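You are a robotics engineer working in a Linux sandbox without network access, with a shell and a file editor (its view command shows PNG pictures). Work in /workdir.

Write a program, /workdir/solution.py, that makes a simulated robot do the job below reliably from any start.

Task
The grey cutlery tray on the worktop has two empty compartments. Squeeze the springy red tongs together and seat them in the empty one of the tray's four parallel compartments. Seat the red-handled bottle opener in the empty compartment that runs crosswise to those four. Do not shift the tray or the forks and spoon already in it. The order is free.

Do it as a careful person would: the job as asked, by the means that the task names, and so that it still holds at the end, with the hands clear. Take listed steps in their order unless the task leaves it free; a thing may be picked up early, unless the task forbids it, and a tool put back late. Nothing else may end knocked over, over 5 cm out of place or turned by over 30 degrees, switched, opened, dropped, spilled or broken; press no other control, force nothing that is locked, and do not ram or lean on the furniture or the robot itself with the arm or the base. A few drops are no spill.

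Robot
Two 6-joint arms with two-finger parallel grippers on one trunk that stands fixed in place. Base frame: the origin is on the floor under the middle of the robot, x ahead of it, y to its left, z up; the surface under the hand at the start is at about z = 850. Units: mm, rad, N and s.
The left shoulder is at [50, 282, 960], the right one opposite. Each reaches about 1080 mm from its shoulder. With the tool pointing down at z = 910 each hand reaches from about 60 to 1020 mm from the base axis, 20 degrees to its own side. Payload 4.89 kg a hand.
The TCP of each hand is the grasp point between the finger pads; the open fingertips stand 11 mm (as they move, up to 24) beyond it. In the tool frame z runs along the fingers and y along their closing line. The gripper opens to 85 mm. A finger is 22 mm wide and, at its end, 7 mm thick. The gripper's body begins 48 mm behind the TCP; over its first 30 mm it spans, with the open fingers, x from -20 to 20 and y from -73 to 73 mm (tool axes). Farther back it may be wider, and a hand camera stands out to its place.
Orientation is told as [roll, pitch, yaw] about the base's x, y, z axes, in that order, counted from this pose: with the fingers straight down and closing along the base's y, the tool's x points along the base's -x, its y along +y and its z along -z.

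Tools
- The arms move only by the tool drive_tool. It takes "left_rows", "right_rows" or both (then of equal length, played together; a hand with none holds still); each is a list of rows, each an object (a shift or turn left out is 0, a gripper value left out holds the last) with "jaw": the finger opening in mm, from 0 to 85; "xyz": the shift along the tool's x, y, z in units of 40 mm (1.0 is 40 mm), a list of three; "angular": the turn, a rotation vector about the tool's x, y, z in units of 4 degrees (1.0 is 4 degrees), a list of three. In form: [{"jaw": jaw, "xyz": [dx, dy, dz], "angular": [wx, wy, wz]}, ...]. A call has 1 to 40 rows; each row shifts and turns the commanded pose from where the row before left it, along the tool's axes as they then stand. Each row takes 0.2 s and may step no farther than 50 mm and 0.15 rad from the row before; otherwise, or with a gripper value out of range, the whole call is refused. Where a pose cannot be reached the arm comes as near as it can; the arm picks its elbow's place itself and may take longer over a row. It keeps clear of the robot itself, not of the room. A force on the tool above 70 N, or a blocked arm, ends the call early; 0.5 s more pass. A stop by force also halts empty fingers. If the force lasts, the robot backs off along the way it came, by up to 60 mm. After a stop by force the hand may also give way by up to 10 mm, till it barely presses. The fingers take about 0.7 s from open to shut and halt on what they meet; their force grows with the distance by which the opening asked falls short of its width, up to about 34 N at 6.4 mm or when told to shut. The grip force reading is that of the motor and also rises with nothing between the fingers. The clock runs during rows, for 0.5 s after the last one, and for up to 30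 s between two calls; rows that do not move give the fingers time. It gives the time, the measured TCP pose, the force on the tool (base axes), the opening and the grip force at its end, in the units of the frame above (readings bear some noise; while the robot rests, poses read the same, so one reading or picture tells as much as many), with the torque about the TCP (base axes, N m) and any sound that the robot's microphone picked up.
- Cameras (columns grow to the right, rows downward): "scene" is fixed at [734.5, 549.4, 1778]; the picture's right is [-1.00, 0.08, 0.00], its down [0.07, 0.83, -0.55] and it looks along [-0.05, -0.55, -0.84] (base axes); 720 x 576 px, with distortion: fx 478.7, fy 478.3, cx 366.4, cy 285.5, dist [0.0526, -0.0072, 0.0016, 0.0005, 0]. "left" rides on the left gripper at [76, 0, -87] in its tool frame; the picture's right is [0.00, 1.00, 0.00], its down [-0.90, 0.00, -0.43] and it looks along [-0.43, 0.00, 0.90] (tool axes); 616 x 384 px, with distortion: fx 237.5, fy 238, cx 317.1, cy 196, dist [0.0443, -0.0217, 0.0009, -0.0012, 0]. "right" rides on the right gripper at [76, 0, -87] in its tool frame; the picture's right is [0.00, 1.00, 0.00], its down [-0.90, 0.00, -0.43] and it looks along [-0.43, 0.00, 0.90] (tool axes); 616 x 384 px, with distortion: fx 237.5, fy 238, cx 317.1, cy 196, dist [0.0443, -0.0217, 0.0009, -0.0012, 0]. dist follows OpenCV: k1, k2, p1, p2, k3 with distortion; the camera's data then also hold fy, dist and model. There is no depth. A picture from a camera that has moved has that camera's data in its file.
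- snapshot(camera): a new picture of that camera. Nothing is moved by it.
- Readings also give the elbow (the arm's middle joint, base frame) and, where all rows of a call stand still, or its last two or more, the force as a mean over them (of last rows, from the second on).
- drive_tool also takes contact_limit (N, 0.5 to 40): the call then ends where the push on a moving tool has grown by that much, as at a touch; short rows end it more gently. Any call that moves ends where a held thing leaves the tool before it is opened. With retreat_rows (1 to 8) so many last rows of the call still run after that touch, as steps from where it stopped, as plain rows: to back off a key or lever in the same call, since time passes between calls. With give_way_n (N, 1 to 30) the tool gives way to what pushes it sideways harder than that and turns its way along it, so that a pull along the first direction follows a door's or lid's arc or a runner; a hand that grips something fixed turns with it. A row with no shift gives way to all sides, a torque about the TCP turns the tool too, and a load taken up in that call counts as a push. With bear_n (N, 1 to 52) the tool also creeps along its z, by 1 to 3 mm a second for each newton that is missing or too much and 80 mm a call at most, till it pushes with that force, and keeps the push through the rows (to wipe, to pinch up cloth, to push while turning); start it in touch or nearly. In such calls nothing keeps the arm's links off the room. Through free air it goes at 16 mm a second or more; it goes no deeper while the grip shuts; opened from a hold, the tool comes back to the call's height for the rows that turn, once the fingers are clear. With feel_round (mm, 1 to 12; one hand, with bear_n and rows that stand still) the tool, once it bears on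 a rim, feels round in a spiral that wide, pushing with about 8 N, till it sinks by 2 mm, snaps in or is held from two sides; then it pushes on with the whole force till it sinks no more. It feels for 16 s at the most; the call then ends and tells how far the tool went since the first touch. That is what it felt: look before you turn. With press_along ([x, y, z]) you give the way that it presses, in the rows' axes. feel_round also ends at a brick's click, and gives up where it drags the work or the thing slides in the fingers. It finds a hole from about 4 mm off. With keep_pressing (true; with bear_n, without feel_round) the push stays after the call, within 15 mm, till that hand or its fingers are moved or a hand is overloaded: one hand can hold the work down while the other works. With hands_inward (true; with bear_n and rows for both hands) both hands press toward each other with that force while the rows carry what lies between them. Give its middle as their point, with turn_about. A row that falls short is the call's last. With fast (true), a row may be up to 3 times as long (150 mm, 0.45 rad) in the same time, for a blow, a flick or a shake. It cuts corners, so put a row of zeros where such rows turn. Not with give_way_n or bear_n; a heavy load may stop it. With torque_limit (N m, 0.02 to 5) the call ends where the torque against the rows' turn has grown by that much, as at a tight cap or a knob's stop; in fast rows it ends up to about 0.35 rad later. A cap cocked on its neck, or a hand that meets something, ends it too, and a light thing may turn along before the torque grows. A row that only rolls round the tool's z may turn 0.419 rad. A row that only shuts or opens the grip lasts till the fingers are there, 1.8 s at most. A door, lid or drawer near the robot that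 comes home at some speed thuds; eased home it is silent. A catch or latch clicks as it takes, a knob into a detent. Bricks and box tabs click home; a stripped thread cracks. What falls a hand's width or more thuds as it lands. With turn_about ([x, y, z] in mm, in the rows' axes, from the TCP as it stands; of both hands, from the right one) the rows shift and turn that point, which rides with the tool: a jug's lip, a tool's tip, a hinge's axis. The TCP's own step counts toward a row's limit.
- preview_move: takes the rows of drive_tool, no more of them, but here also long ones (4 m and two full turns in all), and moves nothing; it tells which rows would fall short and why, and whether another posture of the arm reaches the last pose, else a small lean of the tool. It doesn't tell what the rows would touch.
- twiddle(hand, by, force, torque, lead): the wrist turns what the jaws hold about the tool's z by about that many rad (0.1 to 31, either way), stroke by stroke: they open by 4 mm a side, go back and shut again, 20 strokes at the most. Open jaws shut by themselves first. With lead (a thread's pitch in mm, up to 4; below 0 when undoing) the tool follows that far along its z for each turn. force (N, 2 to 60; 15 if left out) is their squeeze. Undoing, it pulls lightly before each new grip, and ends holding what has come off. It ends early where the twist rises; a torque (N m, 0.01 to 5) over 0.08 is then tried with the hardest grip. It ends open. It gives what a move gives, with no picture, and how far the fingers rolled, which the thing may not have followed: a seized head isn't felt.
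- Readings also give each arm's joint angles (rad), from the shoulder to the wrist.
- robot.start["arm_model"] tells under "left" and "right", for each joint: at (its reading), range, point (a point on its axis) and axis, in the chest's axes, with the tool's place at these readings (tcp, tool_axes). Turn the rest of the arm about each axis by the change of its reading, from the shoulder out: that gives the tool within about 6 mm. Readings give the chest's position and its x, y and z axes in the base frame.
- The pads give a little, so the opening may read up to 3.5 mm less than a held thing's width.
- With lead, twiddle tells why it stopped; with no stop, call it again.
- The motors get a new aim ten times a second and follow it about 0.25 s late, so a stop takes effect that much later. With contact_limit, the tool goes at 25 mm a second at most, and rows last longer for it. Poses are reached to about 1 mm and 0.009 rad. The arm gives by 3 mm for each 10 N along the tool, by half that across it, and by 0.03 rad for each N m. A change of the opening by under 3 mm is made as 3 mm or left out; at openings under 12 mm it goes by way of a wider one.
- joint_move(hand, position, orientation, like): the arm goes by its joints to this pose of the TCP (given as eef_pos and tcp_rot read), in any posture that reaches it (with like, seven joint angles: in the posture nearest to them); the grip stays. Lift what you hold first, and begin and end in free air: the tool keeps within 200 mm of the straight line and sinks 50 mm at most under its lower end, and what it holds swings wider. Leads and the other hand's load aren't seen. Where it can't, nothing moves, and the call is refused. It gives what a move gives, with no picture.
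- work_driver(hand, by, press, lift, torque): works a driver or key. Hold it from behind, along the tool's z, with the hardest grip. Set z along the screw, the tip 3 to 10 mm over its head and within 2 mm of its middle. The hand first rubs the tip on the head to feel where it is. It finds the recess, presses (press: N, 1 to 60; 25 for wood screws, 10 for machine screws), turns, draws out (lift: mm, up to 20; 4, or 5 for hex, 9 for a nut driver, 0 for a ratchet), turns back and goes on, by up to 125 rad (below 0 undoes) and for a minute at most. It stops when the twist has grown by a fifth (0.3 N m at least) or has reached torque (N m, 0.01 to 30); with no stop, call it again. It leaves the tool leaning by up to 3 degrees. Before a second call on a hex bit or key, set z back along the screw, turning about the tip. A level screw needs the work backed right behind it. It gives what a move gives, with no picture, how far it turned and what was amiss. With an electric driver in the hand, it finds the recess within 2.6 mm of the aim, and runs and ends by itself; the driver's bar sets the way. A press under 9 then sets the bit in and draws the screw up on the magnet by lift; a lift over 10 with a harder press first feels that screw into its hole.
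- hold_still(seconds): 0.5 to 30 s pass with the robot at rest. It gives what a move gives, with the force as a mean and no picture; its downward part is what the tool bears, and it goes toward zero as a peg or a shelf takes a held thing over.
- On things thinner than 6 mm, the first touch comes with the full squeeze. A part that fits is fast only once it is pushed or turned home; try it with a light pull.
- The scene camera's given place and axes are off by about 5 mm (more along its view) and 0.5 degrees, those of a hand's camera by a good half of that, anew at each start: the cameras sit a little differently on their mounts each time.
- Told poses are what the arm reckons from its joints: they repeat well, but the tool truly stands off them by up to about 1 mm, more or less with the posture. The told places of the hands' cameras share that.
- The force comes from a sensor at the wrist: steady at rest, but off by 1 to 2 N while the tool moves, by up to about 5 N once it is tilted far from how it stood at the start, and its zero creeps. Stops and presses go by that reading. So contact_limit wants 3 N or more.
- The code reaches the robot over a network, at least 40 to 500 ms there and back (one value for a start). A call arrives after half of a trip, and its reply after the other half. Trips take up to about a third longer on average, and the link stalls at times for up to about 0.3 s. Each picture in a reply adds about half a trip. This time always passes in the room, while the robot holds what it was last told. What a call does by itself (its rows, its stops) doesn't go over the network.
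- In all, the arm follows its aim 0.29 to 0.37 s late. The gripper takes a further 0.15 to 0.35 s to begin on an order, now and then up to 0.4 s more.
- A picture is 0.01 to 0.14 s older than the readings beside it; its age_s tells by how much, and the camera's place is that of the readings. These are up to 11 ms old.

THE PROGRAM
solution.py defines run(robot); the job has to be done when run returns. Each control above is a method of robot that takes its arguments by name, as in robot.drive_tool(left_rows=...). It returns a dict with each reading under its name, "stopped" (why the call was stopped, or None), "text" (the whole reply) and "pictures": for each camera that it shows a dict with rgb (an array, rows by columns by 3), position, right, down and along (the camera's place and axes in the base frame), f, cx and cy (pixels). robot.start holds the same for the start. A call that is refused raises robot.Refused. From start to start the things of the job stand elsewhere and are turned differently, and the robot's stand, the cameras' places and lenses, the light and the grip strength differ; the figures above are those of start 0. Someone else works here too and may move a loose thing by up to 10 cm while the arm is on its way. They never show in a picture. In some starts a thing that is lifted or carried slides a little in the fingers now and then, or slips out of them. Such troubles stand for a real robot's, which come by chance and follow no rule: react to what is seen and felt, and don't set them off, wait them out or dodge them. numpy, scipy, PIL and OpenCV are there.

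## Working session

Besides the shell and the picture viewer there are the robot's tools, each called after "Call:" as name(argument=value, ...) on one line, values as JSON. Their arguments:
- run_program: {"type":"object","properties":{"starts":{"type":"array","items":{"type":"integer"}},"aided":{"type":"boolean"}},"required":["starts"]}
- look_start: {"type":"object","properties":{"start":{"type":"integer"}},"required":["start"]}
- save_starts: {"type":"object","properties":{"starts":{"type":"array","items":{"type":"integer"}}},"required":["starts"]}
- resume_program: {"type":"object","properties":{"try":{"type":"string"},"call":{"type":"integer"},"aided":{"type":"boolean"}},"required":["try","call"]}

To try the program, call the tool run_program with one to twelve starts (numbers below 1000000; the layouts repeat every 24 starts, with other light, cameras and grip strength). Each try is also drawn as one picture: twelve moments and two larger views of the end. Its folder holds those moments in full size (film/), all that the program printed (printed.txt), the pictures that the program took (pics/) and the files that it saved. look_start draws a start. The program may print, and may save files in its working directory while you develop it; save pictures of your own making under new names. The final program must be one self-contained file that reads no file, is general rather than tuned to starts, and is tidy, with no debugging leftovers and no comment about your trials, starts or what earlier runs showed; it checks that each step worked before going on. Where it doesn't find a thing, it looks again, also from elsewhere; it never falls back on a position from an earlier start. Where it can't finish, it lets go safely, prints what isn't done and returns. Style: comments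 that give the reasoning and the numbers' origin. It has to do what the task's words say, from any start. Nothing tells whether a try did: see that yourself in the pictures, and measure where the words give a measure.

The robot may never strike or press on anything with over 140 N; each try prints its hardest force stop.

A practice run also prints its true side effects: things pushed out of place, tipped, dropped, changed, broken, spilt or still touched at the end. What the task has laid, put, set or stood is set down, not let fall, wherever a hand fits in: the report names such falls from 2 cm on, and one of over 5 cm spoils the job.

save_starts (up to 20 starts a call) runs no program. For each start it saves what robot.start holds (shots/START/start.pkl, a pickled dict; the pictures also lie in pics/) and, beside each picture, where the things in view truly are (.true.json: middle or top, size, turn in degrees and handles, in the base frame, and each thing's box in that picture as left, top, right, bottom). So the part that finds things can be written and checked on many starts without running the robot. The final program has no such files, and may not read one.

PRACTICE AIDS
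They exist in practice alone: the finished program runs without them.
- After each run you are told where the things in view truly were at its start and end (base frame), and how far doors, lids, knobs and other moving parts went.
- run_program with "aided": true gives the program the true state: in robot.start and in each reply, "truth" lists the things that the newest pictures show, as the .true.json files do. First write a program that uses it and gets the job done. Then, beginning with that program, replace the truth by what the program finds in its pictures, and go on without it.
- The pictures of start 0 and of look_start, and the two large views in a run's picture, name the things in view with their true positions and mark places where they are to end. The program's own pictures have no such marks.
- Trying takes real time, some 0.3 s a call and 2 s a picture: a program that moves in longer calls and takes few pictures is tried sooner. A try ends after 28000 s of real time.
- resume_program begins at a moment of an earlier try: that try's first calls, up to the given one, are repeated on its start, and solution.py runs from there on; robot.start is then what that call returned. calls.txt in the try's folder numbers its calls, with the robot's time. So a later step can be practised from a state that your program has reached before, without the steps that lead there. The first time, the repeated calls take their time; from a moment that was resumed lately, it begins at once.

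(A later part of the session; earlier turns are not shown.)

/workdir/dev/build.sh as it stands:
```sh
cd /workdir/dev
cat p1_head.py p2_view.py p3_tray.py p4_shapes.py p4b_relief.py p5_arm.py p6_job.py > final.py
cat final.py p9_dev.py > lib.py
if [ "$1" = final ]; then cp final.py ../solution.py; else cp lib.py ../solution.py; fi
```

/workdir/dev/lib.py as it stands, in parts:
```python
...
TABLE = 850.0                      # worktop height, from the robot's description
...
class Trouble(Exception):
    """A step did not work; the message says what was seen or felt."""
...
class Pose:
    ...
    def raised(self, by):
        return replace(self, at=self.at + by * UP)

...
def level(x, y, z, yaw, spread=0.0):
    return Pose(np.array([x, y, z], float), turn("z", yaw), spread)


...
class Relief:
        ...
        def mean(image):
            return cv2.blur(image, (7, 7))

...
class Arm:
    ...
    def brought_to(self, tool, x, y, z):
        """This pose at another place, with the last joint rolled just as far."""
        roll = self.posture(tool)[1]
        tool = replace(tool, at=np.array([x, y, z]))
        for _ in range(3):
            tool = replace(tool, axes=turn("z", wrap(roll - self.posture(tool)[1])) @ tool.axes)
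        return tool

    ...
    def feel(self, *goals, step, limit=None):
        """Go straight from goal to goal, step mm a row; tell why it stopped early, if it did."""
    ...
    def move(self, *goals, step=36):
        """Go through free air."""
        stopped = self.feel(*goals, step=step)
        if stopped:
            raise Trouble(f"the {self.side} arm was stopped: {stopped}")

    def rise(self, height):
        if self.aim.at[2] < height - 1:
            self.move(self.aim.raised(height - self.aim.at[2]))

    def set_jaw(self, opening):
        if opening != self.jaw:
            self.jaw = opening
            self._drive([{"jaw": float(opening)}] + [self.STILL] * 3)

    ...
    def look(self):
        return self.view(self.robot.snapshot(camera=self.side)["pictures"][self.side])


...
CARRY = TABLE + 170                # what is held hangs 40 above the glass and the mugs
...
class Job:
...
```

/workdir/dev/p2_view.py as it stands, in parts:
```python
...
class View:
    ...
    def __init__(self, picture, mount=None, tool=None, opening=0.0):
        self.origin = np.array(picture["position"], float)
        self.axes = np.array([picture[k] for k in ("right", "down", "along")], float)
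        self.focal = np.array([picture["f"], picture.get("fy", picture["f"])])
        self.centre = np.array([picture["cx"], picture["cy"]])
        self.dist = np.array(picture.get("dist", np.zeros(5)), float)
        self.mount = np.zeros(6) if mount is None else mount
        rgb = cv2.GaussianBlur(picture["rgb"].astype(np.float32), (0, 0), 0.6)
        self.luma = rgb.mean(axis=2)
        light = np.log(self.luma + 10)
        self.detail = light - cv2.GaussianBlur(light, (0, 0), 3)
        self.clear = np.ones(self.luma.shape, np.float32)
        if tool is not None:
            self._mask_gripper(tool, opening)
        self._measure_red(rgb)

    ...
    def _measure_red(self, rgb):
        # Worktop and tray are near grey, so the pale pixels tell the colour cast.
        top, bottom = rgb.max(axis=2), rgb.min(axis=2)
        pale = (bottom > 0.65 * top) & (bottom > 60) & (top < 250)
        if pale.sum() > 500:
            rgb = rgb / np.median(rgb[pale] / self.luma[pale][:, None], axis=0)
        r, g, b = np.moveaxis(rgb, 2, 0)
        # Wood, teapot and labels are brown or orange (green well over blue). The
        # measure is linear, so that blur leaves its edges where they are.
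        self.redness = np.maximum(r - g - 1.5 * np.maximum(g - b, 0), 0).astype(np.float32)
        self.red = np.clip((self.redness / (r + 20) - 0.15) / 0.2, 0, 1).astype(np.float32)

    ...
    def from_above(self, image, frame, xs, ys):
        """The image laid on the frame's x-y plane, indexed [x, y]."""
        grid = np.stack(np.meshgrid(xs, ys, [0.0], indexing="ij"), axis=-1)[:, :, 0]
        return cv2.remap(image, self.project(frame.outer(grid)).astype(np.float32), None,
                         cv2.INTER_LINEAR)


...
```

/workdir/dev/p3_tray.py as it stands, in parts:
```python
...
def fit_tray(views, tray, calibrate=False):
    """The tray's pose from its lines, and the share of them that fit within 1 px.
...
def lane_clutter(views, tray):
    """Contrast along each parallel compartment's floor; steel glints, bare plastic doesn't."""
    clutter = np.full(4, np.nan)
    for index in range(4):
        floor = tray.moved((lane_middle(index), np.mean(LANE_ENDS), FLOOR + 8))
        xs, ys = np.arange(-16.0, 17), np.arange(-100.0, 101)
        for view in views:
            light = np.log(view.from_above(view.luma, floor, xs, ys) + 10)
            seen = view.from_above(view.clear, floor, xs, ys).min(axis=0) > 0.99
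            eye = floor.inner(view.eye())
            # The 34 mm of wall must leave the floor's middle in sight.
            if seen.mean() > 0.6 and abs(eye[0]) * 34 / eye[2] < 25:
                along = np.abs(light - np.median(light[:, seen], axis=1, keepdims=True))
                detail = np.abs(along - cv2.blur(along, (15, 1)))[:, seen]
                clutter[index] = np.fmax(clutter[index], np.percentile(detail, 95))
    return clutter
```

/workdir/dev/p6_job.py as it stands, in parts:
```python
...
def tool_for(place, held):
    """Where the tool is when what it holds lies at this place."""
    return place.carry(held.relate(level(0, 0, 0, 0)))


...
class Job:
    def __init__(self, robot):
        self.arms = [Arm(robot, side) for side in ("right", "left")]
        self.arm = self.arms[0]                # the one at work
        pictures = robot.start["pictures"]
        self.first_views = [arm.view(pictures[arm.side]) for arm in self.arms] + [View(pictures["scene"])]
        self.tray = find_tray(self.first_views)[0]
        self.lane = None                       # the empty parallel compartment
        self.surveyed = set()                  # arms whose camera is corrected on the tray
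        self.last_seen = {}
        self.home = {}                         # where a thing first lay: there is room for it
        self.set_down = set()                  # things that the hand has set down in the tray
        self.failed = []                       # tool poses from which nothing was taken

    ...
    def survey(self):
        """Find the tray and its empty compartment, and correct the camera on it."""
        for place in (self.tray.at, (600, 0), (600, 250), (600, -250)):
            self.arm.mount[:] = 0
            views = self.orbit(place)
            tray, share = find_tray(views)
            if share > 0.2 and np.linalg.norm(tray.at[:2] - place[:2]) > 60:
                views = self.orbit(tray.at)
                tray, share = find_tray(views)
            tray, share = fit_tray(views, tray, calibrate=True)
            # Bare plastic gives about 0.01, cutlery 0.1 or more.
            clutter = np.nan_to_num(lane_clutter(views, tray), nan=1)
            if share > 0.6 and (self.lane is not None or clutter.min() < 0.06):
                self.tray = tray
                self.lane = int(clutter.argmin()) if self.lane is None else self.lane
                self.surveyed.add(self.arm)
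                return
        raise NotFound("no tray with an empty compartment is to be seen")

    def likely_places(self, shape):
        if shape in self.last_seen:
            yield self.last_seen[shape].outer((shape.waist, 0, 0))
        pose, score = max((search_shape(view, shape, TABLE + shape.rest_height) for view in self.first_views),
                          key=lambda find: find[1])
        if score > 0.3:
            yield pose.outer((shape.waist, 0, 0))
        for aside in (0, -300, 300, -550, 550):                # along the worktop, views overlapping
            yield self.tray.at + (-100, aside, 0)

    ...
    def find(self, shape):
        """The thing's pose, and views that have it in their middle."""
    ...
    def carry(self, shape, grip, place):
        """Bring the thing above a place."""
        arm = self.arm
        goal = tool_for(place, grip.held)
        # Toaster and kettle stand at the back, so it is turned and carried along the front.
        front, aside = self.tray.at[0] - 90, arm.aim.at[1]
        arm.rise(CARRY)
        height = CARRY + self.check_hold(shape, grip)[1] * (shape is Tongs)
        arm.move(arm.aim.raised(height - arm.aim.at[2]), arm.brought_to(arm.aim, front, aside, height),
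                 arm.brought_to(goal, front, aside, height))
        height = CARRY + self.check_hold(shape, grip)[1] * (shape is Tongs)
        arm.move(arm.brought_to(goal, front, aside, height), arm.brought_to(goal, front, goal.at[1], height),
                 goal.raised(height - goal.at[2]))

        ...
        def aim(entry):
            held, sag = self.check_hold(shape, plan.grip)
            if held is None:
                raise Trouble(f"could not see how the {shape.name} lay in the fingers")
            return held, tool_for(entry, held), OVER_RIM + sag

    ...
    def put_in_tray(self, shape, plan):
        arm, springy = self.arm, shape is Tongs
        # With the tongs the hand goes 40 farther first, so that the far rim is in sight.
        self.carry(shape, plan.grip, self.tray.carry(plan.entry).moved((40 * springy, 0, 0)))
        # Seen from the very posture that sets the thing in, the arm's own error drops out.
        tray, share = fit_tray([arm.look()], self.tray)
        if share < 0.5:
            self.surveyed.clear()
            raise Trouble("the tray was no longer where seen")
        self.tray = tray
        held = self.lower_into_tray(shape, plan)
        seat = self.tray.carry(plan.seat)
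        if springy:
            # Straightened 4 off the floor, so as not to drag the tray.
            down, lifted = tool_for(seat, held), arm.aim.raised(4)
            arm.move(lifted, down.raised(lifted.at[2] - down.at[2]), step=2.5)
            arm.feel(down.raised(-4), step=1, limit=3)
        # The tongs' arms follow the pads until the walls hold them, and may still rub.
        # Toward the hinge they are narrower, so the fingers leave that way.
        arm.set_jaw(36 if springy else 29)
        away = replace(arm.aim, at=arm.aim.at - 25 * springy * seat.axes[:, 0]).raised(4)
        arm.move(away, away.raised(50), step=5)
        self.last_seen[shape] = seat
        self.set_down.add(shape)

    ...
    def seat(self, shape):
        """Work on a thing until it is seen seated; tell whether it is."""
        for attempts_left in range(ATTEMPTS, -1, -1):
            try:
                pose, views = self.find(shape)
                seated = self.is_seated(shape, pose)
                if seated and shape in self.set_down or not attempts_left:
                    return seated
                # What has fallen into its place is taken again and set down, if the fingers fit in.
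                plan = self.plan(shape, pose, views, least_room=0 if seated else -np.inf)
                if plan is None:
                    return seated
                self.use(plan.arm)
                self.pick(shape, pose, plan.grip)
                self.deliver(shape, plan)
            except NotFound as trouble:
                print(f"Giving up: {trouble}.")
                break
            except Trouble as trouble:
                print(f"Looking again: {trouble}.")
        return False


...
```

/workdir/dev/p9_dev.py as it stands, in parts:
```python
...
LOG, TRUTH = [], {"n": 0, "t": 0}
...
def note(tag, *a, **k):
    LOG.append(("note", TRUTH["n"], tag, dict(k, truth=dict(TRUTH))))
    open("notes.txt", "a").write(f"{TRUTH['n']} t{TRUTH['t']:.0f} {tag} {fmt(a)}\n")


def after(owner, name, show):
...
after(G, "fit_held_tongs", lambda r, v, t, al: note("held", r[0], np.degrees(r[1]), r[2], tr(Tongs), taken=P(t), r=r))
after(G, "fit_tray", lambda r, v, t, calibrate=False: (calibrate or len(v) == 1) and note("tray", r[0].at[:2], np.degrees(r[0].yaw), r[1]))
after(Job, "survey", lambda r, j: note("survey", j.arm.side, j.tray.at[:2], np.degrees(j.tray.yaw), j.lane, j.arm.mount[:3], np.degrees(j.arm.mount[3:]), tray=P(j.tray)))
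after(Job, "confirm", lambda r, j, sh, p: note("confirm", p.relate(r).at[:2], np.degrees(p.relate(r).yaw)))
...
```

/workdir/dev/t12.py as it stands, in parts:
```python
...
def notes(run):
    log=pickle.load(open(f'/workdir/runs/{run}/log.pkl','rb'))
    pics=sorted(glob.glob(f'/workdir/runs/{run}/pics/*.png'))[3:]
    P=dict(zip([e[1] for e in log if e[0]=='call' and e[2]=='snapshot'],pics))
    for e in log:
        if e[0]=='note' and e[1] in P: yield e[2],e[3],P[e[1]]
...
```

```bash
cd /workdir/dev; python - <<'E'
def sub(f,a,b):
    s=open(f).read(); assert s.count(a)==1,(f,a,s.count(a)); open(f,'w').write(s.replace(a,b))
sub('p2_view.py',"""        self.luma = rgb.mean(axis=2)
""","""        self.luma, self.white = rgb.mean(axis=2), rgb.min(axis=2)
""")
sub('p2_view.py',"""        top, bottom = rgb.max(axis=2), rgb.min(axis=2)
        pale = (bottom > 0.65 * top) & (bottom > 60) & (top < 250)""","""        top = rgb.max(axis=2)
        pale = (self.white > 0.65 * top) & (self.white > 60) & (top < 250)""")
sub('p3_tray.py',"""    return clutter
""","""    return clutter


def front_edge(views, tray):
    \"\"\"The x at which the pale worktop begins, seen to both sides of the tray.\"\"\"
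    xs, ys = np.arange(-450.0, 1, 5), np.r_[-450.0:-230:5, 230:450:5]
    votes = 0
    for view in views:
        white, clear = (view.from_above(image, level(*tray.at[:2], TABLE, 0), xs, ys)
                        for image in (view.white, view.clear))
        votes += np.where(white > 0.75 * np.percentile(white, 85), 1, -1) * (clear > 0.99)
    return tray.at[0] + xs[np.cumsum(votes.sum(axis=1)).argmin()]
""")
sub('p6_job.py',"""        self.lane = None                       # the empty parallel compartment
""","""        self.lane = None                       # the empty parallel compartment
        self.aisle = None                      # the x along which things are carried
""")
sub('p6_job.py',"""                self.surveyed.add(self.arm)
""","""                # 170 from the edge, what slips out stays on the worktop, and the tongs can be
                # turned without meeting the toaster and the kettle, which stand 400 back.
                self.aisle = np.clip(front_edge(views, tray) + 170, tray.at[0] - 150, tray.at[0] + 30)
                self.surveyed.add(self.arm)
""")
sub('p6_job.py',"""        # Toaster and kettle stand at the back, so it is turned and carried along the front.
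        front, aside = self.tray.at[0] - 90, arm.aim.at[1]
""","""        front, aside = self.aisle, arm.aim.at[1]
""")
sub('p6_job.py',"""            # Straightened 4 off the floor, so as not to drag the tray.
            down, lifted = tool_for(seat, held), arm.aim.raised(4)
            arm.move(lifted, down.raised(lifted.at[2] - down.at[2]), step=2.5)
            arm.feel(down.raised(-4), step=1, limit=3)
""","""            # Straightened 4 off the floor, so as not to drag the tray.
            down, lifted = tool_for(seat, held), arm.aim.raised(arm.tool.at[2] + 4 - arm.aim.at[2])
            arm.move(lifted, down.raised(lifted.at[2] - down.at[2]), step=2.5)
            # Any lower, and the opening fingers' knuckles would wedge on the walls' tops.
            arm.feel(down.raised(2.5), step=1, limit=3)
""")
sub('p6_job.py',"""                pose, views = self.find(shape)
""","""                pose, views = self.find(shape)
                self.follow_tray(views)
""")
sub('p6_job.py',"""    def likely_places(self, shape):""","""    def follow_tray(self, views):
        \"\"\"Correct the tray's pose, if these views show it; tell whether they do.\"\"\"
        tray, share = fit_tray(views, self.tray)
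        if share > 0.5:
            self.tray = tray
        return share > 0.5

    def likely_places(self, shape):""")
sub('p6_job.py',"""        tray, share = fit_tray([arm.look()], self.tray)
        if share < 0.5:
            self.surveyed.clear()
            raise Trouble("the tray was no longer where seen")
        self.tray = tray
""","""        if not self.follow_tray([arm.look()]):
            self.surveyed.clear()
            raise Trouble("the tray was no longer where seen")
""")
sub('p9_dev.py',"""(calibrate or len(v) == 1) and note("tray", r[0].at[:2], np.degrees(r[0].yaw), r[1]))""","""0)
after(Job, "follow_tray", lambda r, j, v: note("tray", len(v), r, j.tray.at[:2], np.degrees(j.tray.yaw), TRUTH.get("cutlery tray", {}).get("centre")))""")
sub('p9_dev.py',"j.lane, j.arm.mount[:3]","j.lane, j.aisle, j.arm.mount[:3]")
E
sh build.sh
```

```text
(no output)
```

Call:
run_program(starts=[40,43,44,45,46,47], aided=true)

```text
start 40: the program ran to its end; ended at 248 s after 87 calls; force stops 0; side effects: none; picture: runs/022_start40/film.png
truly, at the start (base frame, mm): tongs middle [615.0, -236.0, 865.0], turned 0.0 degrees; cutlery tray top [677.0, -122.0, 854.0], turned -90.0 degrees; bottle opener middle [562.0, 213.0, 862.0], turned 161.0 degrees; cutlery tray top [848.0, -20.0, 854.0], turned -90.0 degrees; cereal bowl middle [760.0, 270.0, 884.0], turned -90.0 degrees; sponge middle [730.0, 430.0, 866.0]; fork middle [665.0, 96.0, 865.0], turned 0.0 degrees; tumbler middle [715.0, -340.0, 896.0], turned -90.0 degrees; fork middle [687.0, 68.0, 865.0], turned 0.0 degrees; dish brush middle [885.0, 290.0, 870.0], turned -87.0 degrees; fork middle [695.0, 28.0, 865.0], turned 0.0 degrees; fork middle [659.0, 0.0, 865.0],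 turned 0.0 degrees; mug middle [725.0, -510.0, 897.0], turned -110.0 degrees; cutlery tray middle [710.0, -20.0, 875.0], turned -90.0 degrees; spoon middle [665.0, -53.0, 863.0], turned 2.0 degrees; sink plug middle [860.0, 480.0, 863.0], turned -90.0 degrees
truly, at the end (base frame, mm): tongs middle [676.0, -109.0, 873.0], turned -2.0 degrees; cutlery tray top [678.0, -121.0, 854.0], turned -90.0 degrees; bottle opener middle [848.0, 21.0, 866.0], turned -90.0 degrees; cutlery tray top [849.0, -20.0, 854.0], turned -90.0 degrees; mug middle [725.0, -510.0, 897.0], turned -110.0 degrees; sponge middle [730.0, 430.0, 866.0]; tumbler middle [715.0, -340.0, 896.0], turned -90.0 degrees; slice of bread middle [709.0, 660.0, 863.0]; mug middle [730.0, -690.0, 897.0], turned -75.0 degrees; side plate middle [710.0, 660.0, 860.0], turned -90.0 degrees; toaster browning dial middle [821.0, -400.0, 888.0], turned to 100.0 degrees (shut 0.0, open 250.0); cereal bowl middle [760.0, 270.0, 884.0], turned -90.0 degrees; toaster cancel button middle [825.0, -340.0, 888.0], slid to -0.0 (shut 0.0, open 2.0)
truly, parts that move: toaster browning dial turns from 0 (shut) to 250 (open) degrees: 100 at the start, 100 to 100 on the way, 100 at the end; toaster cancel button slides from 0 (shut) to 2 (open) mm: -0 at the start, -0 to -0 on the way, -0 at the end; toaster lever slides from 0 (shut) to 76 (open) mm: -0 at the start, -0 to -0 on the way, -0 at the end
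tongs: seated
bottle opener: seated

start 43: the program ran to its end; ended at 271 s after 107 calls; force stops 0; side effects: none; picture: runs/022_start43/film.png
truly, at the start (base frame, mm): tongs middle [588.0, -366.0, 865.0], turned 67.0 degrees; cutlery tray top [791.0, 102.0, 854.0], turned 99.0 degrees; bottle opener middle [511.0, 294.0, 862.0], turned -62.0 degrees; cutlery tray top [639.0, -27.0, 854.0], turned 99.0 degrees; cereal bowl middle [810.0, 320.0, 884.0], turned -90.0 degrees; sponge middle [780.0, 480.0, 866.0]; tumbler middle [765.0, -290.0, 896.0], turned -90.0 degrees; dish brush middle [935.0, 340.0, 870.0], turned -87.0 degrees; top left drawer middle [692.0, 378.0, 689.0], slid to 0.0 (shut 0.0, open 400.0); spoon middle [814.0, 36.0, 863.0], turned -169.0 degrees; fork middle [812.0, -87.0, 865.0], turned -171.0 degrees; fork middle [798.0, -49.0, 865.0], turned -171.0 degrees; sink plug middle [910.0, 530.0, 863.0], turned -90.0 degrees; fork middle [839.0, -111.0, 865.0], turned -171.0 degrees; cutlery tray middle [775.0, -4.0, 875.0], turned 99.0 degrees; mug middle [775.0, -460.0, 897.0], turned -110.0 degrees
truly, at the end (base frame, mm): tongs middle [790.0, 112.0, 869.0], turned 6.0 degrees; cutlery tray top [792.0, 102.0, 854.0], turned 99.0 degrees; bottle opener middle [641.0, -28.0, 866.0], turned -81.0 degrees; cutlery tray top [640.0, -26.0, 854.0], turned 99.0 degrees; mug middle [775.0, -460.0, 897.0], turned -110.0 degrees; sponge middle [780.0, 480.0, 866.0]; mug middle [780.0, -640.0, 897.0], turned -75.0 degrees; tumbler middle [765.0, -290.0, 896.0], turned -90.0 degrees; cereal bowl middle [810.0, 320.0, 884.0], turned -90.0 degrees
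truly, parts that move: top left drawer slides from 0 (shut) to 400 (open) mm: 0 at the start, 0 to 0 on the way, 0 at the end; toaster cancel button slides from 0 (shut) to 2 (open) mm: -0 at the start, -0 to -0 on the way, -0 at the end; toaster lever slides from 0 (shut) to 76 (open) mm: -0 at the start, -0 to -0 on the way, -0 at the end; toaster browning dial turns from 0 (shut) to 250 (open) degrees: 100 at the start, 100 to 100 on the way, 100 at the end; kettle switch turns from 0 (shut) to 14 (open) degrees: 0 at the start, 0 to 0 on the way, 0 at the end
Looking again: the tongs no longer lay where seen.
tongs: seated
bottle opener: seated

start 44: the program ran to its end; ended at 232 s after 88 calls; force stops 0; side effects: none; picture: runs/022_start44/film.png
truly, at the start (base frame, mm): tongs middle [513.0, -477.0, 865.0], turned 93.0 degrees; cutlery tray top [570.0, -137.0, 854.0], turned -87.0 degrees; bottle opener middle [625.0, 295.0, 862.0], turned -98.0 degrees; cutlery tray top [736.0, -27.0, 854.0], turned -87.0 degrees; tumbler middle [715.0, -390.0, 896.0], turned -90.0 degrees; fork middle [548.0, 81.0, 865.0], turned 3.0 degrees; fork middle [571.0, 54.0, 865.0], turned 3.0 degrees; fork middle [581.0, 14.0, 865.0], turned 3.0 degrees; fork middle [546.0, -15.0, 865.0], turned 3.0 degrees; toaster cancel button middle [825.0, -390.0, 888.0], slid to -0.0 (shut 0.0, open 2.0); cutlery tray middle [598.0, -33.0, 875.0], turned -87.0 degrees; spoon middle [555.0, -68.0, 863.0], turned 5.0 degrees; mug middle [725.0, -560.0, 897.0], turned -110.0 degrees; toaster browning dial middle [821.0, -450.0, 888.0], turned to 100.0 degrees (shut 0.0, open 250.0); cereal bowl middle [760.0, 220.0, 884.0], turned -90.0 degrees; toaster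 lever middle [931.0, -420.0, 976.0], slid to -0.0 (shut 0.0, open 76.0)
truly, at the end (base frame, mm): tongs middle [570.0, -145.0, 869.0], turned 180.0 degrees; cutlery tray top [570.0, -136.0, 854.0], turned -87.0 degrees; bottle opener middle [736.0, -23.0, 866.0], turned -87.0 degrees; cutlery tray top [736.0, -26.0, 854.0], turned -87.0 degrees; tumbler middle [715.0, -390.0, 896.0], turned -90.0 degrees; mug middle [725.0, -560.0, 897.0], turned -110.0 degrees; sponge middle [730.0, 380.0, 866.0]; slice of bread middle [709.0, 610.0, 863.0]; side plate middle [710.0, 610.0, 860.0], turned -90.0 degrees; toaster browning dial middle [821.0, -450.0, 888.0], turned to 100.0 degrees (shut 0.0, open 250.0); toaster cancel button middle [825.0, -390.0, 888.0], slid to -0.0 (shut 0.0, open 2.0); mug middle [730.0, -740.0, 897.0], turned -75.0 degrees; cereal bowl middle [760.0, 220.0, 884.0], turned -90.0 degrees
truly, parts that move: toaster cancel button slides from 0 (shut) to 2 (open) mm: -0 at the start, -0 to -0 on the way, -0 at the end; toaster browning dial turns from 0 (shut) to 250 (open) degrees: 100 at the start, 100 to 100 on the way, 100 at the end; toaster lever slides from 0 (shut) to 76 (open) mm: -0 at the start, -0 to -0 on the way, -0 at the end; kettle switch turns from 0 (shut) to 14 (open) degrees: 0 at the start, 0 to 0 on the way, 0 at the end; top right drawer slides from 0 (shut) to 400 (open) mm: 0 at the start, 0 to 0 on the way, 0 at the end; top left drawer slides from 0 (shut) to 400 (open) mm: 0 at the start, 0 to 0 on the way, 0 at the end
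tongs: seated
bottle opener: seated

start 45: the program ran to its end; ended at 299 s after 121 calls; force stops 0; side effects: none; picture: runs/022_start45/film.png
truly, at the start (base frame, mm): tongs middle [516.0, -286.0, 865.0], turned 119.0 degrees; cutlery tray top [587.0, 149.0, 854.0], turned 87.0 degrees; bottle opener middle [416.0, 445.0, 862.0], turned 101.0 degrees; cutlery tray top [411.0, 55.0, 854.0], turned 87.0 degrees; fork middle [588.0, -69.0, 865.0], turned 177.0 degrees; fork middle [568.0, -40.0, 865.0], turned 177.0 degrees; cereal bowl middle [710.0, 320.0, 884.0], turned -90.0 degrees; tumbler middle [665.0, -290.0, 896.0], turned -90.0 degrees; fork middle [562.0, 0.0, 865.0], turned 177.0 degrees; spoon middle [596.0, 80.0, 863.0], turned 179.0 degrees; cutlery tray middle [549.0, 49.0, 875.0], turned 87.0 degrees; fork middle [599.0, 27.0, 865.0], turned 177.0 degrees; sponge middle [680.0, 480.0, 866.0]; toaster cancel button middle [775.0, -290.0, 888.0], slid to -0.0 (shut 0.0, open 2.0); toaster browning dial middle [771.0, -350.0, 888.0], turned to 100.0 degrees (shut 0.0, open 250.0); toaster lever middle [881.0, -320.0, 976.0], slid to -0.0 (shut 0.0, open 76.0)
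truly, at the end (base frame, mm): tongs middle [587.0, 138.0, 869.0], turned 177.0 degrees; cutlery tray top [586.0, 149.0, 854.0], turned 87.0 degrees; bottle opener middle [412.0, 48.0, 865.0], turned 87.0 degrees; cutlery tray top [411.0, 55.0, 854.0], turned 87.0 degrees; mug middle [675.0, -460.0, 897.0], turned -110.0 degrees; sponge middle [680.0, 480.0, 866.0]; mug middle [680.0, -640.0, 897.0], turned -75.0 degrees; tumbler middle [665.0, -290.0, 896.0], turned -90.0 degrees; cereal bowl middle [710.0, 320.0, 884.0], turned -90.0 degrees; toaster browning dial middle [771.0, -350.0, 888.0], turned to 100.0 degrees (shut 0.0, open 250.0); slice of bread middle [659.0, 710.0, 863.0]; side plate middle [660.0, 710.0, 860.0], turned -90.0 degrees; sink plug middle [810.0, 530.0, 863.0], turned -90.0 degrees
truly, parts that move: toaster cancel button slides from 0 (shut) to 2 (open) mm: -0 at the start, -0 to -0 on the way, -0 at the end; toaster browning dial turns from 0 (shut) to 250 (open) degrees: 100 at the start, 100 to 100 on the way, 100 at the end; toaster lever slides from 0 (shut) to 76 (open) mm: -0 at the start, -0 to -0 on the way, -0 at the end; kettle lid turns from 0 (shut) to 82 (open) degrees: -0 at the start, -0 to -0 on the way, -0 at the end; kettle switch turns from 0 (shut) to 14 (open) degrees: 0 at the start, 0 to 0 on the way, 0 at the end
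Looking again: the tongs no longer lay where seen.
Looking again: the left arm was stopped: stopped in row 4 (left hand): the held thing left the tool; the commanded pose is now the measured one.
tongs: seated
bottle opener: seated

start 46: the program ran to its end; ended at 384 s after 148 calls; force stops 0; side effects: none; picture: runs/022_start46/film.png
truly, at the start (base frame, mm): tongs middle [606.0, -523.0, 865.0], turned -94.0 degrees; cutlery tray top [685.0, -28.0, 854.0], turned 54.0 degrees; bottle opener middle [598.0, 273.0, 862.0], turned -95.0 degrees; cutlery tray top [487.0, -12.0, 854.0], turned 54.0 degrees; cereal bowl middle [760.0, 220.0, 884.0], turned -90.0 degrees; tumbler middle [715.0, -390.0, 896.0], turned -90.0 degrees; spoon middle [655.0, -91.0, 863.0], turned 146.0 degrees; fork middle [568.0, -213.0, 865.0], turned 144.0 degrees; toaster cancel button middle [825.0, -390.0, 888.0], slid to -0.0 (shut 0.0, open 2.0); cutlery tray middle [599.0, -92.0, 875.0], turned 54.0 degrees; mug middle [725.0, -560.0, 897.0], turned -110.0 degrees; toaster browning dial middle [822.0, -450.0, 888.0], turned to 100.0 degrees (shut 0.0, open 250.0); sponge middle [730.0, 380.0, 866.0]; fork middle [566.0, -177.0, 865.0], turned 144.0 degrees; fork middle [629.0, -138.0, 865.0], turned 144.0 degrees; fork middle [583.0, -140.0, 865.0], turned 144.0 degrees
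truly, at the end (base frame, mm): tongs middle [691.0, -20.0, 869.0], turned -39.0 degrees; cutlery tray top [685.0, -28.0, 854.0], turned 54.0 degrees; bottle opener middle [492.0, -6.0, 865.0], turned -126.0 degrees; cutlery tray top [487.0, -12.0, 854.0], turned 54.0 degrees; tumbler middle [715.0, -390.0, 896.0], turned -90.0 degrees; mug middle [725.0, -560.0, 897.0], turned -110.0 degrees; sponge middle [730.0, 380.0, 866.0]; slice of bread middle [709.0, 610.0, 863.0]; side plate middle [710.0, 610.0, 860.0], turned -90.0 degrees; fork middle [568.0, -213.0, 865.0], turned 144.0 degrees; fork middle [566.0, -177.0, 865.0], turned 144.0 degrees; toaster browning dial middle [822.0, -450.0, 888.0], turned to 100.0 degrees (shut 0.0, open 250.0); toaster cancel button middle [825.0, -390.0, 888.0], slid to -0.0 (shut 0.0, open 2.0); mug middle [730.0, -740.0, 897.0], turned -75.0 degrees; fork middle [583.0, -140.0, 865.0], turned 144.0 degrees; cereal bowl middle [760.0, 220.0, 884.0], turned -90.0 degrees
truly, parts that move: toaster cancel button slides from 0 (shut) to 2 (open) mm: -0 at the start, -0 to -0 on the way, -0 at the end; toaster browning dial turns from 0 (shut) to 250 (open) degrees: 100 at the start, 100 to 100 on the way, 100 at the end; toaster lever slides from 0 (shut) to 76 (open) mm: -0 at the start, -0 to -0 on the way, -0 at the end; kettle switch turns from 0 (shut) to 14 (open) degrees: 0 at the start, 0 to 0 on the way, 0 at the end; kettle lid turns from 0 (shut) to 82 (open) degrees: -0 at the start, -0 to -0 on the way, -0 at the end; top right drawer slides from 0 (shut) to 400 (open) mm: 0 at the start, 0 to 0 on the way, 0 at the end; top left drawer slides from 0 (shut) to 400 (open) mm: 0 at the start, 0 to 0 on the way, 0 at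 the end
Looking again: something was in the way to the tongs.
Looking again: the left arm was stopped: stopped in row 5 (left hand): the held thing left the tool; the commanded pose is now the measured one.
Looking again: the left arm was stopped: stopped in row 5 (left hand): the held thing left the tool; the commanded pose is now the measured one.
tongs: seated
bottle opener: seated

start 47: the program ran to its end; ended at 288 s after 106 calls; force stops 0; side effects: none; picture: runs/022_start47/film.png
truly, at the start (base frame, mm): tongs middle [486.0, -425.0, 865.0], turned 96.0 degrees; cutlery tray top [561.0, 133.0, 854.0], turned 85.0 degrees; bottle opener middle [406.0, 399.0, 862.0], turned 66.0 degrees; cutlery tray top [382.0, 47.0, 854.0], turned 85.0 degrees; cereal bowl middle [710.0, 320.0, 884.0], turned -90.0 degrees; fork middle [553.0, -86.0, 865.0], turned 175.0 degrees; dish brush middle [835.0, 340.0, 870.0], turned -87.0 degrees; fork middle [534.0, -56.0, 865.0], turned 175.0 degrees; sponge middle [680.0, 480.0, 866.0]; fork middle [530.0, -15.0, 865.0], turned 175.0 degrees; tumbler middle [665.0, -290.0, 896.0], turned -90.0 degrees; fork middle [568.0, 9.0, 865.0], turned 175.0 degrees; cutlery tray middle [519.0, 34.0, 875.0], turned 85.0 degrees; spoon middle [567.0, 63.0, 863.0], turned 177.0 degrees; teaspoon middle [925.0, 270.0, 857.0], turned -86.0 degrees; toaster cancel button middle [775.0, -290.0, 888.0], slid to -0.0 (shut 0.0, open 2.0)
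truly, at the end (base frame, mm): tongs middle [562.0, 123.0, 869.0], turned 174.0 degrees; cutlery tray top [561.0, 133.0, 854.0], turned 85.0 degrees; bottle opener middle [381.0, 38.0, 866.0], turned 85.0 degrees; cutlery tray top [382.0, 47.0, 854.0], turned 85.0 degrees; mug middle [675.0, -460.0, 897.0], turned -110.0 degrees; sponge middle [680.0, 480.0, 866.0]; mug middle [680.0, -640.0, 897.0], turned -75.0 degrees; tumbler middle [665.0, -290.0, 896.0], turned -90.0 degrees; cereal bowl middle [710.0, 320.0, 884.0], turned -90.0 degrees; toaster browning dial middle [772.0, -350.0, 888.0], turned to 100.0 degrees (shut 0.0, open 250.0); side plate middle [660.0, 710.0, 860.0], turned -90.0 degrees; toaster cancel button middle [775.0, -290.0, 888.0], slid to -0.0 (shut 0.0, open 2.0); sink plug middle [810.0, 530.0, 863.0], turned -90.0 degrees
truly, parts that move: toaster cancel button slides from 0 (shut) to 2 (open) mm: -0 at the start, -0 to -0 on the way, -0 at the end; toaster browning dial turns from 0 (shut) to 250 (open) degrees: 100 at the start, 100 to 100 on the way, 100 at the end; toaster lever slides from 0 (shut) to 76 (open) mm: -0 at the start, -0 to -0 on the way, -0 at the end; kettle switch turns from 0 (shut) to 14 (open) degrees: 0 at the start, 0 to 0 on the way, 0 at the end; top right drawer slides from 0 (shut) to 400 (open) mm: 0 at the start, 0 to 0 on the way, 0 at the end; top left drawer slides from 0 (shut) to 400 (open) mm: 0 at the start, 0 to 0 on the way, 0 at the end
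Looking again: the tongs no longer lay where seen.
tongs: seated
bottle opener: seated
```

```bash
cd /workdir/dev; cat > r3.py <<'E'

_carry, DONE = Job.carry, set()
def carry(self, shape, grip, place):
    if shape in DONE:
        return _carry(self, shape, grip, place)
    DONE.add(shape)
    arm = self.arm
    rng = np.random.default_rng(int(abs(arm.aim.at[0] * 1000)) % 9973)
    goal = tool_for(place, grip.held)
    arm.rise(CARRY)
    y = self.tray.at[1] + arm.sign * rng.uniform(60, 200)
    arm.move(arm.brought_to(arm.aim, self.aisle, arm.aim.at[1], CARRY), arm.brought_to(goal, self.aisle, arm.aim.at[1], CARRY), arm.brought_to(goal, self.aisle, y, CARRY))
    note("DROP", arm.tool.at)
    arm.set_jaw(70)
    arm.set_jaw(0)
    raise Trouble("test drop")
Job.carry = carry
E
cat lib.py r3.py > ../solution.py
cat > summ.py <<'E'
import sys,glob,pickle,numpy as np
for r in sorted(glob.glob(f'/workdir/runs/{sys.argv[1]}_*')):
    print('==',r.split('/')[-1])
    for l in open(r+'/notes.txt'):
        if any(k in l for k in sys.argv[2:]): print('  ',l.rstrip().replace('stopped in row','r')[:170])
E
```

```text
(no output)
```

Call:
run_program(starts=[0,1,3,6,9,15], aided=true)

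```text
start 0: the program ran to its end; ended at 423 s after 167 calls; force stops 0; side effects: bottle opener tipped; cutlery tray was pushed out of place; picture: runs/023_start0/film.png
truly, at the start (base frame, mm): tongs middle [622.0, -396.0, 865.0], turned 111.0 degrees; cutlery tray top [825.0, 62.0, 854.0], turned 79.0 degrees; bottle opener middle [625.0, 356.0, 862.0], turned -98.0 degrees; cutlery tray top [638.0, -6.0, 854.0], turned 79.0 degrees; cereal bowl middle [810.0, 270.0, 884.0], turned -90.0 degrees; sponge middle [780.0, 430.0, 866.0]; fork middle [779.0, -123.0, 865.0], turned 169.0 degrees; fork middle [795.0, -155.0, 865.0], turned 169.0 degrees; fork middle [779.0, -82.0, 865.0], turned 169.0 degrees; tumbler middle [765.0, -340.0, 896.0], turned -90.0 degrees; cutlery tray middle [773.0, -32.0, 875.0], turned 79.0 degrees; fork middle [819.0, -62.0, 865.0], turned 169.0 degrees; spoon middle [823.0, -8.0, 863.0], turned 171.0 degrees; dish brush middle [935.0, 290.0, 870.0], turned -87.0 degrees
truly, at the end (base frame, mm): tongs middle [624.0, -395.0, 865.0], turned 112.0 degrees; cutlery tray top [865.0, 111.0, 854.0], turned 63.0 degrees; bottle opener middle [662.0, 98.0, 861.0], turned -115.0 degrees; cutlery tray top [666.0, 98.0, 854.0], turned 63.0 degrees; mug middle [775.0, -510.0, 897.0], turned -110.0 degrees; tumbler middle [765.0, -340.0, 896.0], turned -90.0 degrees; sponge middle [780.0, 430.0, 866.0]; mug middle [780.0, -690.0, 897.0], turned -75.0 degrees
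truly, parts that move: toaster cancel button slides from 0 (shut) to 2 (open) mm: -0 at the start, -0 to -0 on the way, -0 at the end; toaster browning dial turns from 0 (shut) to 250 (open) degrees: 100 at the start, 100 to 100 on the way, 100 at the end; toaster lever slides from 0 (shut) to 76 (open) mm: -0 at the start, -0 to -0 on the way, -0 at the end; kettle lid turns from 0 (shut) to 82 (open) degrees: -0 at the start, -0 to -0 on the way, -0 at the end; kettle switch turns from 0 (shut) to 14 (open) degrees: 0 at the start, 0 to 0 on the way, 0 at the end; spray bottle trigger turns from 0 (shut) to 20 (open) degrees: -0 at the start, -0 to -0 on the way, -0 at the end
Looking again: test drop.
Looking again: the tray was no longer where seen.
Looking again: test drop.
tongs: NOT seated
bottle opener: seated

start 1: the program ran to its end; ended at 420 s after 162 calls; force stops 0; side effects: none; picture: runs/023_start1/film.png
truly, at the start (base frame, mm): tongs middle [698.0, -251.0, 865.0], turned 0.0 degrees; cutlery tray top [649.0, 65.0, 854.0], turned 87.0 degrees; bottle opener middle [547.0, 262.0, 862.0], turned -102.0 degrees; cutlery tray top [472.0, -27.0, 854.0], turned 87.0 degrees; cereal bowl middle [760.0, 220.0, 884.0], turned -90.0 degrees; sponge middle [730.0, 380.0, 866.0]; fork middle [628.0, -124.0, 865.0], turned 177.0 degrees; fork middle [648.0, -154.0, 865.0], turned 177.0 degrees; fork middle [622.0, -84.0, 865.0], turned 177.0 degrees; cutlery tray middle [610.0, -35.0, 875.0], turned 87.0 degrees; fork middle [660.0, -58.0, 865.0], turned 177.0 degrees; spoon middle [657.0, -5.0, 863.0], turned 179.0 degrees; dish brush middle [885.0, 240.0, 870.0], turned -87.0 degrees; tumbler middle [715.0, -390.0, 896.0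], turned -90.0 degrees; sink plug middle [860.0, 430.0, 863.0], turned -90.0 degrees; top left drawer middle [642.0, 278.0, 689.0], slid to 0.0 (shut 0.0, open 400.0)
truly, at the end (base frame, mm): tongs middle [646.0, 40.0, 869.0], turned 162.0 degrees; cutlery tray top [649.0, 50.0, 854.0], turned 73.0 degrees; bottle opener middle [457.0, 1.0, 866.0], turned -107.0 degrees; cutlery tray top [456.0, 3.0, 854.0], turned 73.0 degrees; tumbler middle [715.0, -390.0, 896.0], turned -90.0 degrees; mug middle [725.0, -560.0, 897.0], turned -110.0 degrees; sponge middle [730.0, 380.0, 866.0]; slice of bread middle [709.0, 610.0, 863.0]; side plate middle [710.0, 610.0, 860.0], turned -90.0 degrees; toaster browning dial middle [821.0, -450.0, 888.0], turned to 100.0 degrees (shut 0.0, open 250.0); fork middle [597.0, -168.0, 865.0], turned 160.0 degrees; toaster cancel button middle [825.0, -390.0, 888.0], slid to -0.0 (shut 0.0, open 2.0); mug middle [730.0, -740.0, 897.0], turned -75.0 degrees; fork middle [583.0, -129.0, 865.0], turned 163.0 degrees; cereal bowl middle [760.0, 220.0, 884.0], turned -90.0 degrees
truly, parts that move: top left drawer slides from 0 (shut) to 400 (open) mm: 0 at the start, 0 to 0 on the way, 0 at the end; toaster lever slides from 0 (shut) to 76 (open) mm: -0 at the start, -0 to -0 on the way, -0 at the end; toaster cancel button slides from 0 (shut) to 2 (open) mm: -0 at the start, -0 to -0 on the way, -0 at the end; toaster browning dial turns from 0 (shut) to 250 (open) degrees: 100 at the start, 100 to 100 on the way, 100 at the end; dial turns from 0 (shut) to 355 (open) degrees: 0 at the start, 0 to 0 on the way, 0 at the end
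Looking again: test drop.
Looking again: the tray was no longer where seen.
Looking again: test drop.
tongs: seated
bottle opener: seated

start 3: the program ran to its end; ended at 399 s after 150 calls; force stops 0; side effects: none; picture: runs/023_start3/film.png
truly, at the start (base frame, mm): tongs middle [525.0, -363.0, 865.0], turned -16.0 degrees; cutlery tray top [613.0, 112.0, 854.0], turned 99.0 degrees; bottle opener middle [456.0, 419.0, 862.0], turned -71.0 degrees; cutlery tray top [460.0, -15.0, 854.0], turned 99.0 degrees; tumbler middle [715.0, -340.0, 896.0], turned -90.0 degrees; fork middle [658.0, -102.0, 865.0], turned -171.0 degrees; fork middle [632.0, -78.0, 865.0], turned -171.0 degrees; sponge middle [730.0, 430.0, 866.0]; fork middle [618.0, -39.0, 865.0], turned -171.0 degrees; cereal bowl middle [760.0, 270.0, 884.0], turned -90.0 degrees; fork middle [649.0, -6.0, 865.0], turned -171.0 degrees; cutlery tray middle [596.0, 6.0, 875.0], turned 99.0 degrees; toaster cancel button middle [825.0, -340.0, 888.0], slid to -0.0 (shut 0.0, open 2.0); spoon middle [635.0, 45.0, 863.0], turned -169.0 degrees; mug middle [725.0, -510.0, 897.0], turned -110.0 degrees; toaster lever middle [931.0, -370.0, 976.0], slid to -0.0 (shut 0.0, open 76.0)
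truly, at the end (base frame, mm): tongs middle [611.0, 122.0, 869.0], turned 5.0 degrees; cutlery tray top [613.0, 112.0, 854.0], turned 99.0 degrees; bottle opener middle [462.0, -14.0, 865.0], turned -81.0 degrees; cutlery tray top [460.0, -15.0, 854.0], turned 99.0 degrees; mug middle [725.0, -510.0, 897.0], turned -110.0 degrees; sponge middle [730.0, 430.0, 866.0]; tumbler middle [715.0, -340.0, 896.0], turned -90.0 degrees; slice of bread middle [709.0, 660.0, 863.0]; mug middle [730.0, -690.0, 897.0], turned -75.0 degrees; side plate middle [710.0, 660.0, 860.0], turned -90.0 degrees; toaster browning dial middle [821.0, -400.0, 888.0], turned to 100.0 degrees (shut 0.0, open 250.0); cereal bowl middle [760.0, 270.0, 884.0], turned -90.0 degrees; toaster cancel button middle [825.0, -340.0, 888.0], slid to -0.0 (shut 0.0, open 2.0)
truly, parts that move: toaster cancel button slides from 0 (shut) to 2 (open) mm: -0 at the start, -0 to -0 on the way, -0 at the end; toaster lever slides from 0 (shut) to 76 (open) mm: -0 at the start, -0 to -0 on the way, -0 at the end; toaster browning dial turns from 0 (shut) to 250 (open) degrees: 100 at the start, 100 to 100 on the way, 100 at the end; top left drawer slides from 0 (shut) to 400 (open) mm: 0 at the start, 0 to 0 on the way, 0 at the end
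Looking again: the tongs no longer lay where seen.
Looking again: test drop.
Looking again: test drop.
tongs: seated
bottle opener: seated

start 6: the program ran to its end; ended at 501 s after 172 calls; force stops 0; side effects: none; picture: runs/023_start6/film.png
truly, at the start (base frame, mm): tongs middle [530.0, -352.0, 865.0], turned -154.0 degrees; cutlery tray top [677.0, -172.0, 854.0], turned -90.0 degrees; bottle opener middle [573.0, 358.0, 862.0], turned -88.0 degrees; cutlery tray top [848.0, -70.0, 854.0], turned -90.0 degrees; fork middle [665.0, 46.0, 865.0], turned 0.0 degrees; cereal bowl middle [760.0, 220.0, 884.0], turned -90.0 degrees; spoon middle [665.0, -103.0, 863.0], turned 2.0 degrees; fork middle [687.0, 18.0, 865.0], turned 0.0 degrees; fork middle [659.0, -50.0, 865.0], turned 0.0 degrees; cutlery tray middle [710.0, -70.0, 875.0], turned -90.0 degrees; tumbler middle [715.0, -390.0, 896.0], turned -90.0 degrees; fork middle [695.0, -22.0, 865.0], turned 0.0 degrees; sponge middle [730.0, 380.0, 866.0]
truly, at the end (base frame, mm): tongs middle [678.0, -182.0, 869.0], turned 176.0 degrees; cutlery tray top [679.0, -172.0, 854.0], turned -90.0 degrees; bottle opener middle [846.0, -74.0, 866.0], turned -89.0 degrees; cutlery tray top [850.0, -70.0, 854.0], turned -90.0 degrees; tumbler middle [716.0, -392.0, 896.0], turned -90.0 degrees; mug middle [725.0, -560.0, 897.0], turned -110.0 degrees; sponge middle [730.0, 380.0, 866.0]; slice of bread middle [709.0, 610.0, 863.0]; side plate middle [710.0, 610.0, 860.0], turned -90.0 degrees; toaster browning dial middle [821.0, -450.0, 888.0], turned to 100.0 degrees (shut 0.0, open 250.0); mug middle [730.0, -740.0, 897.0], turned -75.0 degrees; cereal bowl middle [760.0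, 220.0, 884.0], turned -90.0 degrees
truly, parts that move: toaster cancel button slides from 0 (shut) to 2 (open) mm: -0 at the start, -0 to -0 on the way, -0 at the end; toaster browning dial turns from 0 (shut) to 250 (open) degrees: 100 at the start, 100 to 100 on the way, 100 at the end; toaster lever slides from 0 (shut) to 76 (open) mm: -0 at the start, -0 to -0 on the way, -0 at the end; dial turns from 0 (shut) to 355 (open) degrees: 0 at the start, 0 to 0 on the way, 0 at the end
Looking again: test drop.
Looking again: the tongs no longer lay where seen.
Looking again: test drop.
tongs: seated
bottle opener: seated

start 9: the program ran to its end; ended at 451 s after 150 calls; force stops 0; side effects: none; picture: runs/023_start9/film.png
truly, at the start (base frame, mm): tongs middle [490.0, -371.0, 865.0], turned 47.0 degrees; cutlery tray top [627.0, -72.0, 854.0], turned -90.0 degrees; bottle opener middle [484.0, 263.0, 862.0], turned -160.0 degrees; cutlery tray top [798.0, 30.0, 854.0], turned -90.0 degrees; tumbler middle [665.0, -290.0, 896.0], turned -90.0 degrees; fork middle [615.0, 146.0, 865.0], turned 0.0 degrees; fork middle [637.0, 118.0, 865.0], turned 0.0 degrees; mug middle [675.0, -460.0, 897.0], turned -110.0 degrees; fork middle [609.0, 50.0, 865.0], turned 0.0 degrees; fork middle [645.0, 78.0, 865.0], turned 0.0 degrees; toaster cancel button middle [775.0, -290.0, 888.0], slid to -0.0 (shut 0.0, open 2.0); cereal bowl middle [710.0, 320.0, 884.0], turned -90.0 degrees; toaster browning dial middle [771.0, -350.0, 888.0], turned to 100.0 degrees (shut 0.0, open 250.0); cutlery tray middle [660.0, 30.0, 875.0], turned -90.0 degrees; toaster lever middle [881.0, -320.0, 976.0], slid to -0.0 (shut 0.0, open 76.0); spoon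 middle [615.0, -3.0, 863.0], turned 2.0 degrees
truly, at the end (base frame, mm): tongs middle [627.0, -83.0, 869.0], turned 176.0 degrees; cutlery tray top [627.0, -72.0, 854.0], turned -90.0 degrees; bottle opener middle [801.0, 28.0, 865.0], turned -90.0 degrees; cutlery tray top [798.0, 30.0, 854.0], turned -90.0 degrees; mug middle [675.0, -460.0, 897.0], turned -110.0 degrees; sponge middle [680.0, 480.0, 866.0]; mug middle [680.0, -640.0, 897.0], turned -75.0 degrees; tumbler middle [665.0, -290.0, 896.0], turned -90.0 degrees; cereal bowl middle [710.0, 320.0, 884.0], turned -90.0 degrees; toaster browning dial middle [771.0, -350.0, 888.0], turned to 100.0 degrees (shut 0.0, open 250.0); slice of bread middle [659.0, 710.0, 863.0]; side plate middle [660.0, 710.0, 860.0], turned -90.0 degrees; toaster cancel button middle [775.0, -290.0, 888.0], slid to -0.0 (shut 0.0, open 2.0); sink plug middle [810.0, 530.0, 863.0], turned -90.0 degrees; kettle switch middle [813.0, -628.0, 888.0], turned to 0.0 degrees (shut 0.0, open 14.0); fork middle [615.0, 146.0, 865.0], turned 0.0 degrees
truly, parts that move: toaster cancel button slides from 0 (shut) to 2 (open) mm: -0 at the start, -0 to -0 on the way, -0 at the end; toaster browning dial turns from 0 (shut) to 250 (open) degrees: 100 at the start, 100 to 100 on the way, 100 at the end; toaster lever slides from 0 (shut) to 76 (open) mm: -0 at the start, -0 to -0 on the way, -0 at the end; kettle switch turns from 0 (shut) to 14 (open) degrees: 0 at the start, 0 to 0 on the way, 0 at the end; kettle lid turns from 0 (shut) to 82 (open) degrees: -0 at the start, -0 to -0 on the way, -0 at the end; dial turns from 0 (shut) to 355 (open) degrees: 0 at the start, 0 to 0 on the way, 0 at the end; spray bottle trigger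 turns from 0 (shut) to 20 (open) degrees: -0 at the start, -0 to -0 on the way, -0 at the end
Looking again: test drop.
Looking again: test drop.
tongs: seated
bottle opener: seated

start 15: the program ran to its end; ended at 1122 s after 409 calls; force stops 0; side effects: bottle opener tipped; picture: runs/023_start15/film.png
truly, at the start (base frame, mm): tongs middle [594.0, -315.0, 865.0], turned -99.0 degrees; cutlery tray top [677.0, -122.0, 854.0], turned -90.0 degrees; bottle opener middle [560.0, 363.0, 862.0], turned 170.0 degrees; cutlery tray top [848.0, -20.0, 854.0], turned -90.0 degrees; cereal bowl middle [760.0, 270.0, 884.0], turned -90.0 degrees; fork middle [665.0, 96.0, 865.0], turned 0.0 degrees; tumbler middle [715.0, -340.0, 896.0], turned -90.0 degrees; fork middle [687.0, 68.0, 865.0], turned 0.0 degrees; sponge middle [730.0, 430.0, 866.0]; fork middle [659.0, 0.0, 865.0], turned 0.0 degrees; fork middle [695.0, 28.0, 865.0], turned 0.0 degrees; mug middle [725.0, -510.0, 897.0], turned -110.0 degrees; spoon middle [665.0, -53.0, 863.0], turned 2.0 degrees
truly, at the end (base frame, mm): tongs middle [634.0, -179.0, 858.0], turned 178.0 degrees; cutlery tray top [677.0, -122.0, 854.0], turned -90.0 degrees; bottle opener middle [847.0, 36.0, 861.0], turned 91.0 degrees; cutlery tray top [848.0, -20.0, 854.0], turned -90.0 degrees; mug middle [725.0, -510.0, 897.0], turned -110.0 degrees; sponge middle [730.0, 430.0, 866.0]; tumbler middle [715.0, -340.0, 896.0], turned -90.0 degrees; slice of bread middle [709.0, 660.0, 863.0]; mug middle [730.0, -690.0, 897.0], turned -75.0 degrees; side plate middle [710.0, 660.0, 860.0], turned -90.0 degrees; cereal bowl middle [754.0, 282.0, 884.0], turned -90.0 degrees; toaster browning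 dial middle [822.0, -400.0, 888.0], turned to 100.0 degrees (shut 0.0, open 250.0); toaster cancel button middle [825.0, -340.0, 888.0], slid to -0.0 (shut 0.0, open 2.0)
truly, parts that move: toaster cancel button slides from 0 (shut) to 2 (open) mm: -0 at the start, -0 to -0 on the way, -0 at the end; toaster browning dial turns from 0 (shut) to 250 (open) degrees: 100 at the start, 100 to 100 on the way, 100 at the end; toaster lever slides from 0 (shut) to 76 (open) mm: -0 at the start, -0 to -0 on the way, -0 at the end; top right drawer slides from 0 (shut) to 400 (open) mm: 0 at the start, 0 to 0 on the way, 0 at the end; kettle lid turns from 0 (shut) to 82 (open) degrees: -0 at the start, -0 to -0 on the way, -0 at the end; kettle switch turns from 0 (shut) to 14 (open) degrees: 0 at the start, 0 to 0 on the way, 0 at the end; front rack arm slides from 0 (shut) to 55 (open) mm: -0 at the start, -0 to -0 on the way, -0 at the end; spray bottle trigger turns from 0 (shut) to 20 (open) degrees: -0 at the start, -0 to -0 on the way, -0 at the end
Looking again: test drop.
Giving up: no tongs to be seen on the worktop.
Looking again: test drop.
Looking again: the tongs no longer lay where seen.
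Looking again: the tongs no longer lay where seen.
Looking again: the tongs no longer lay where seen.
Looking again: the tongs no longer lay where seen.
Looking again: the tongs no longer lay where seen.
Looking again: the tongs no longer lay where seen.
Looking again: the tongs no longer lay where seen.
Looking again: the tongs no longer lay where seen.
Looking again: the tongs no longer lay where seen.
Looking again: the tongs no longer lay where seen.
tongs: NOT seated
bottle opener: seated
```

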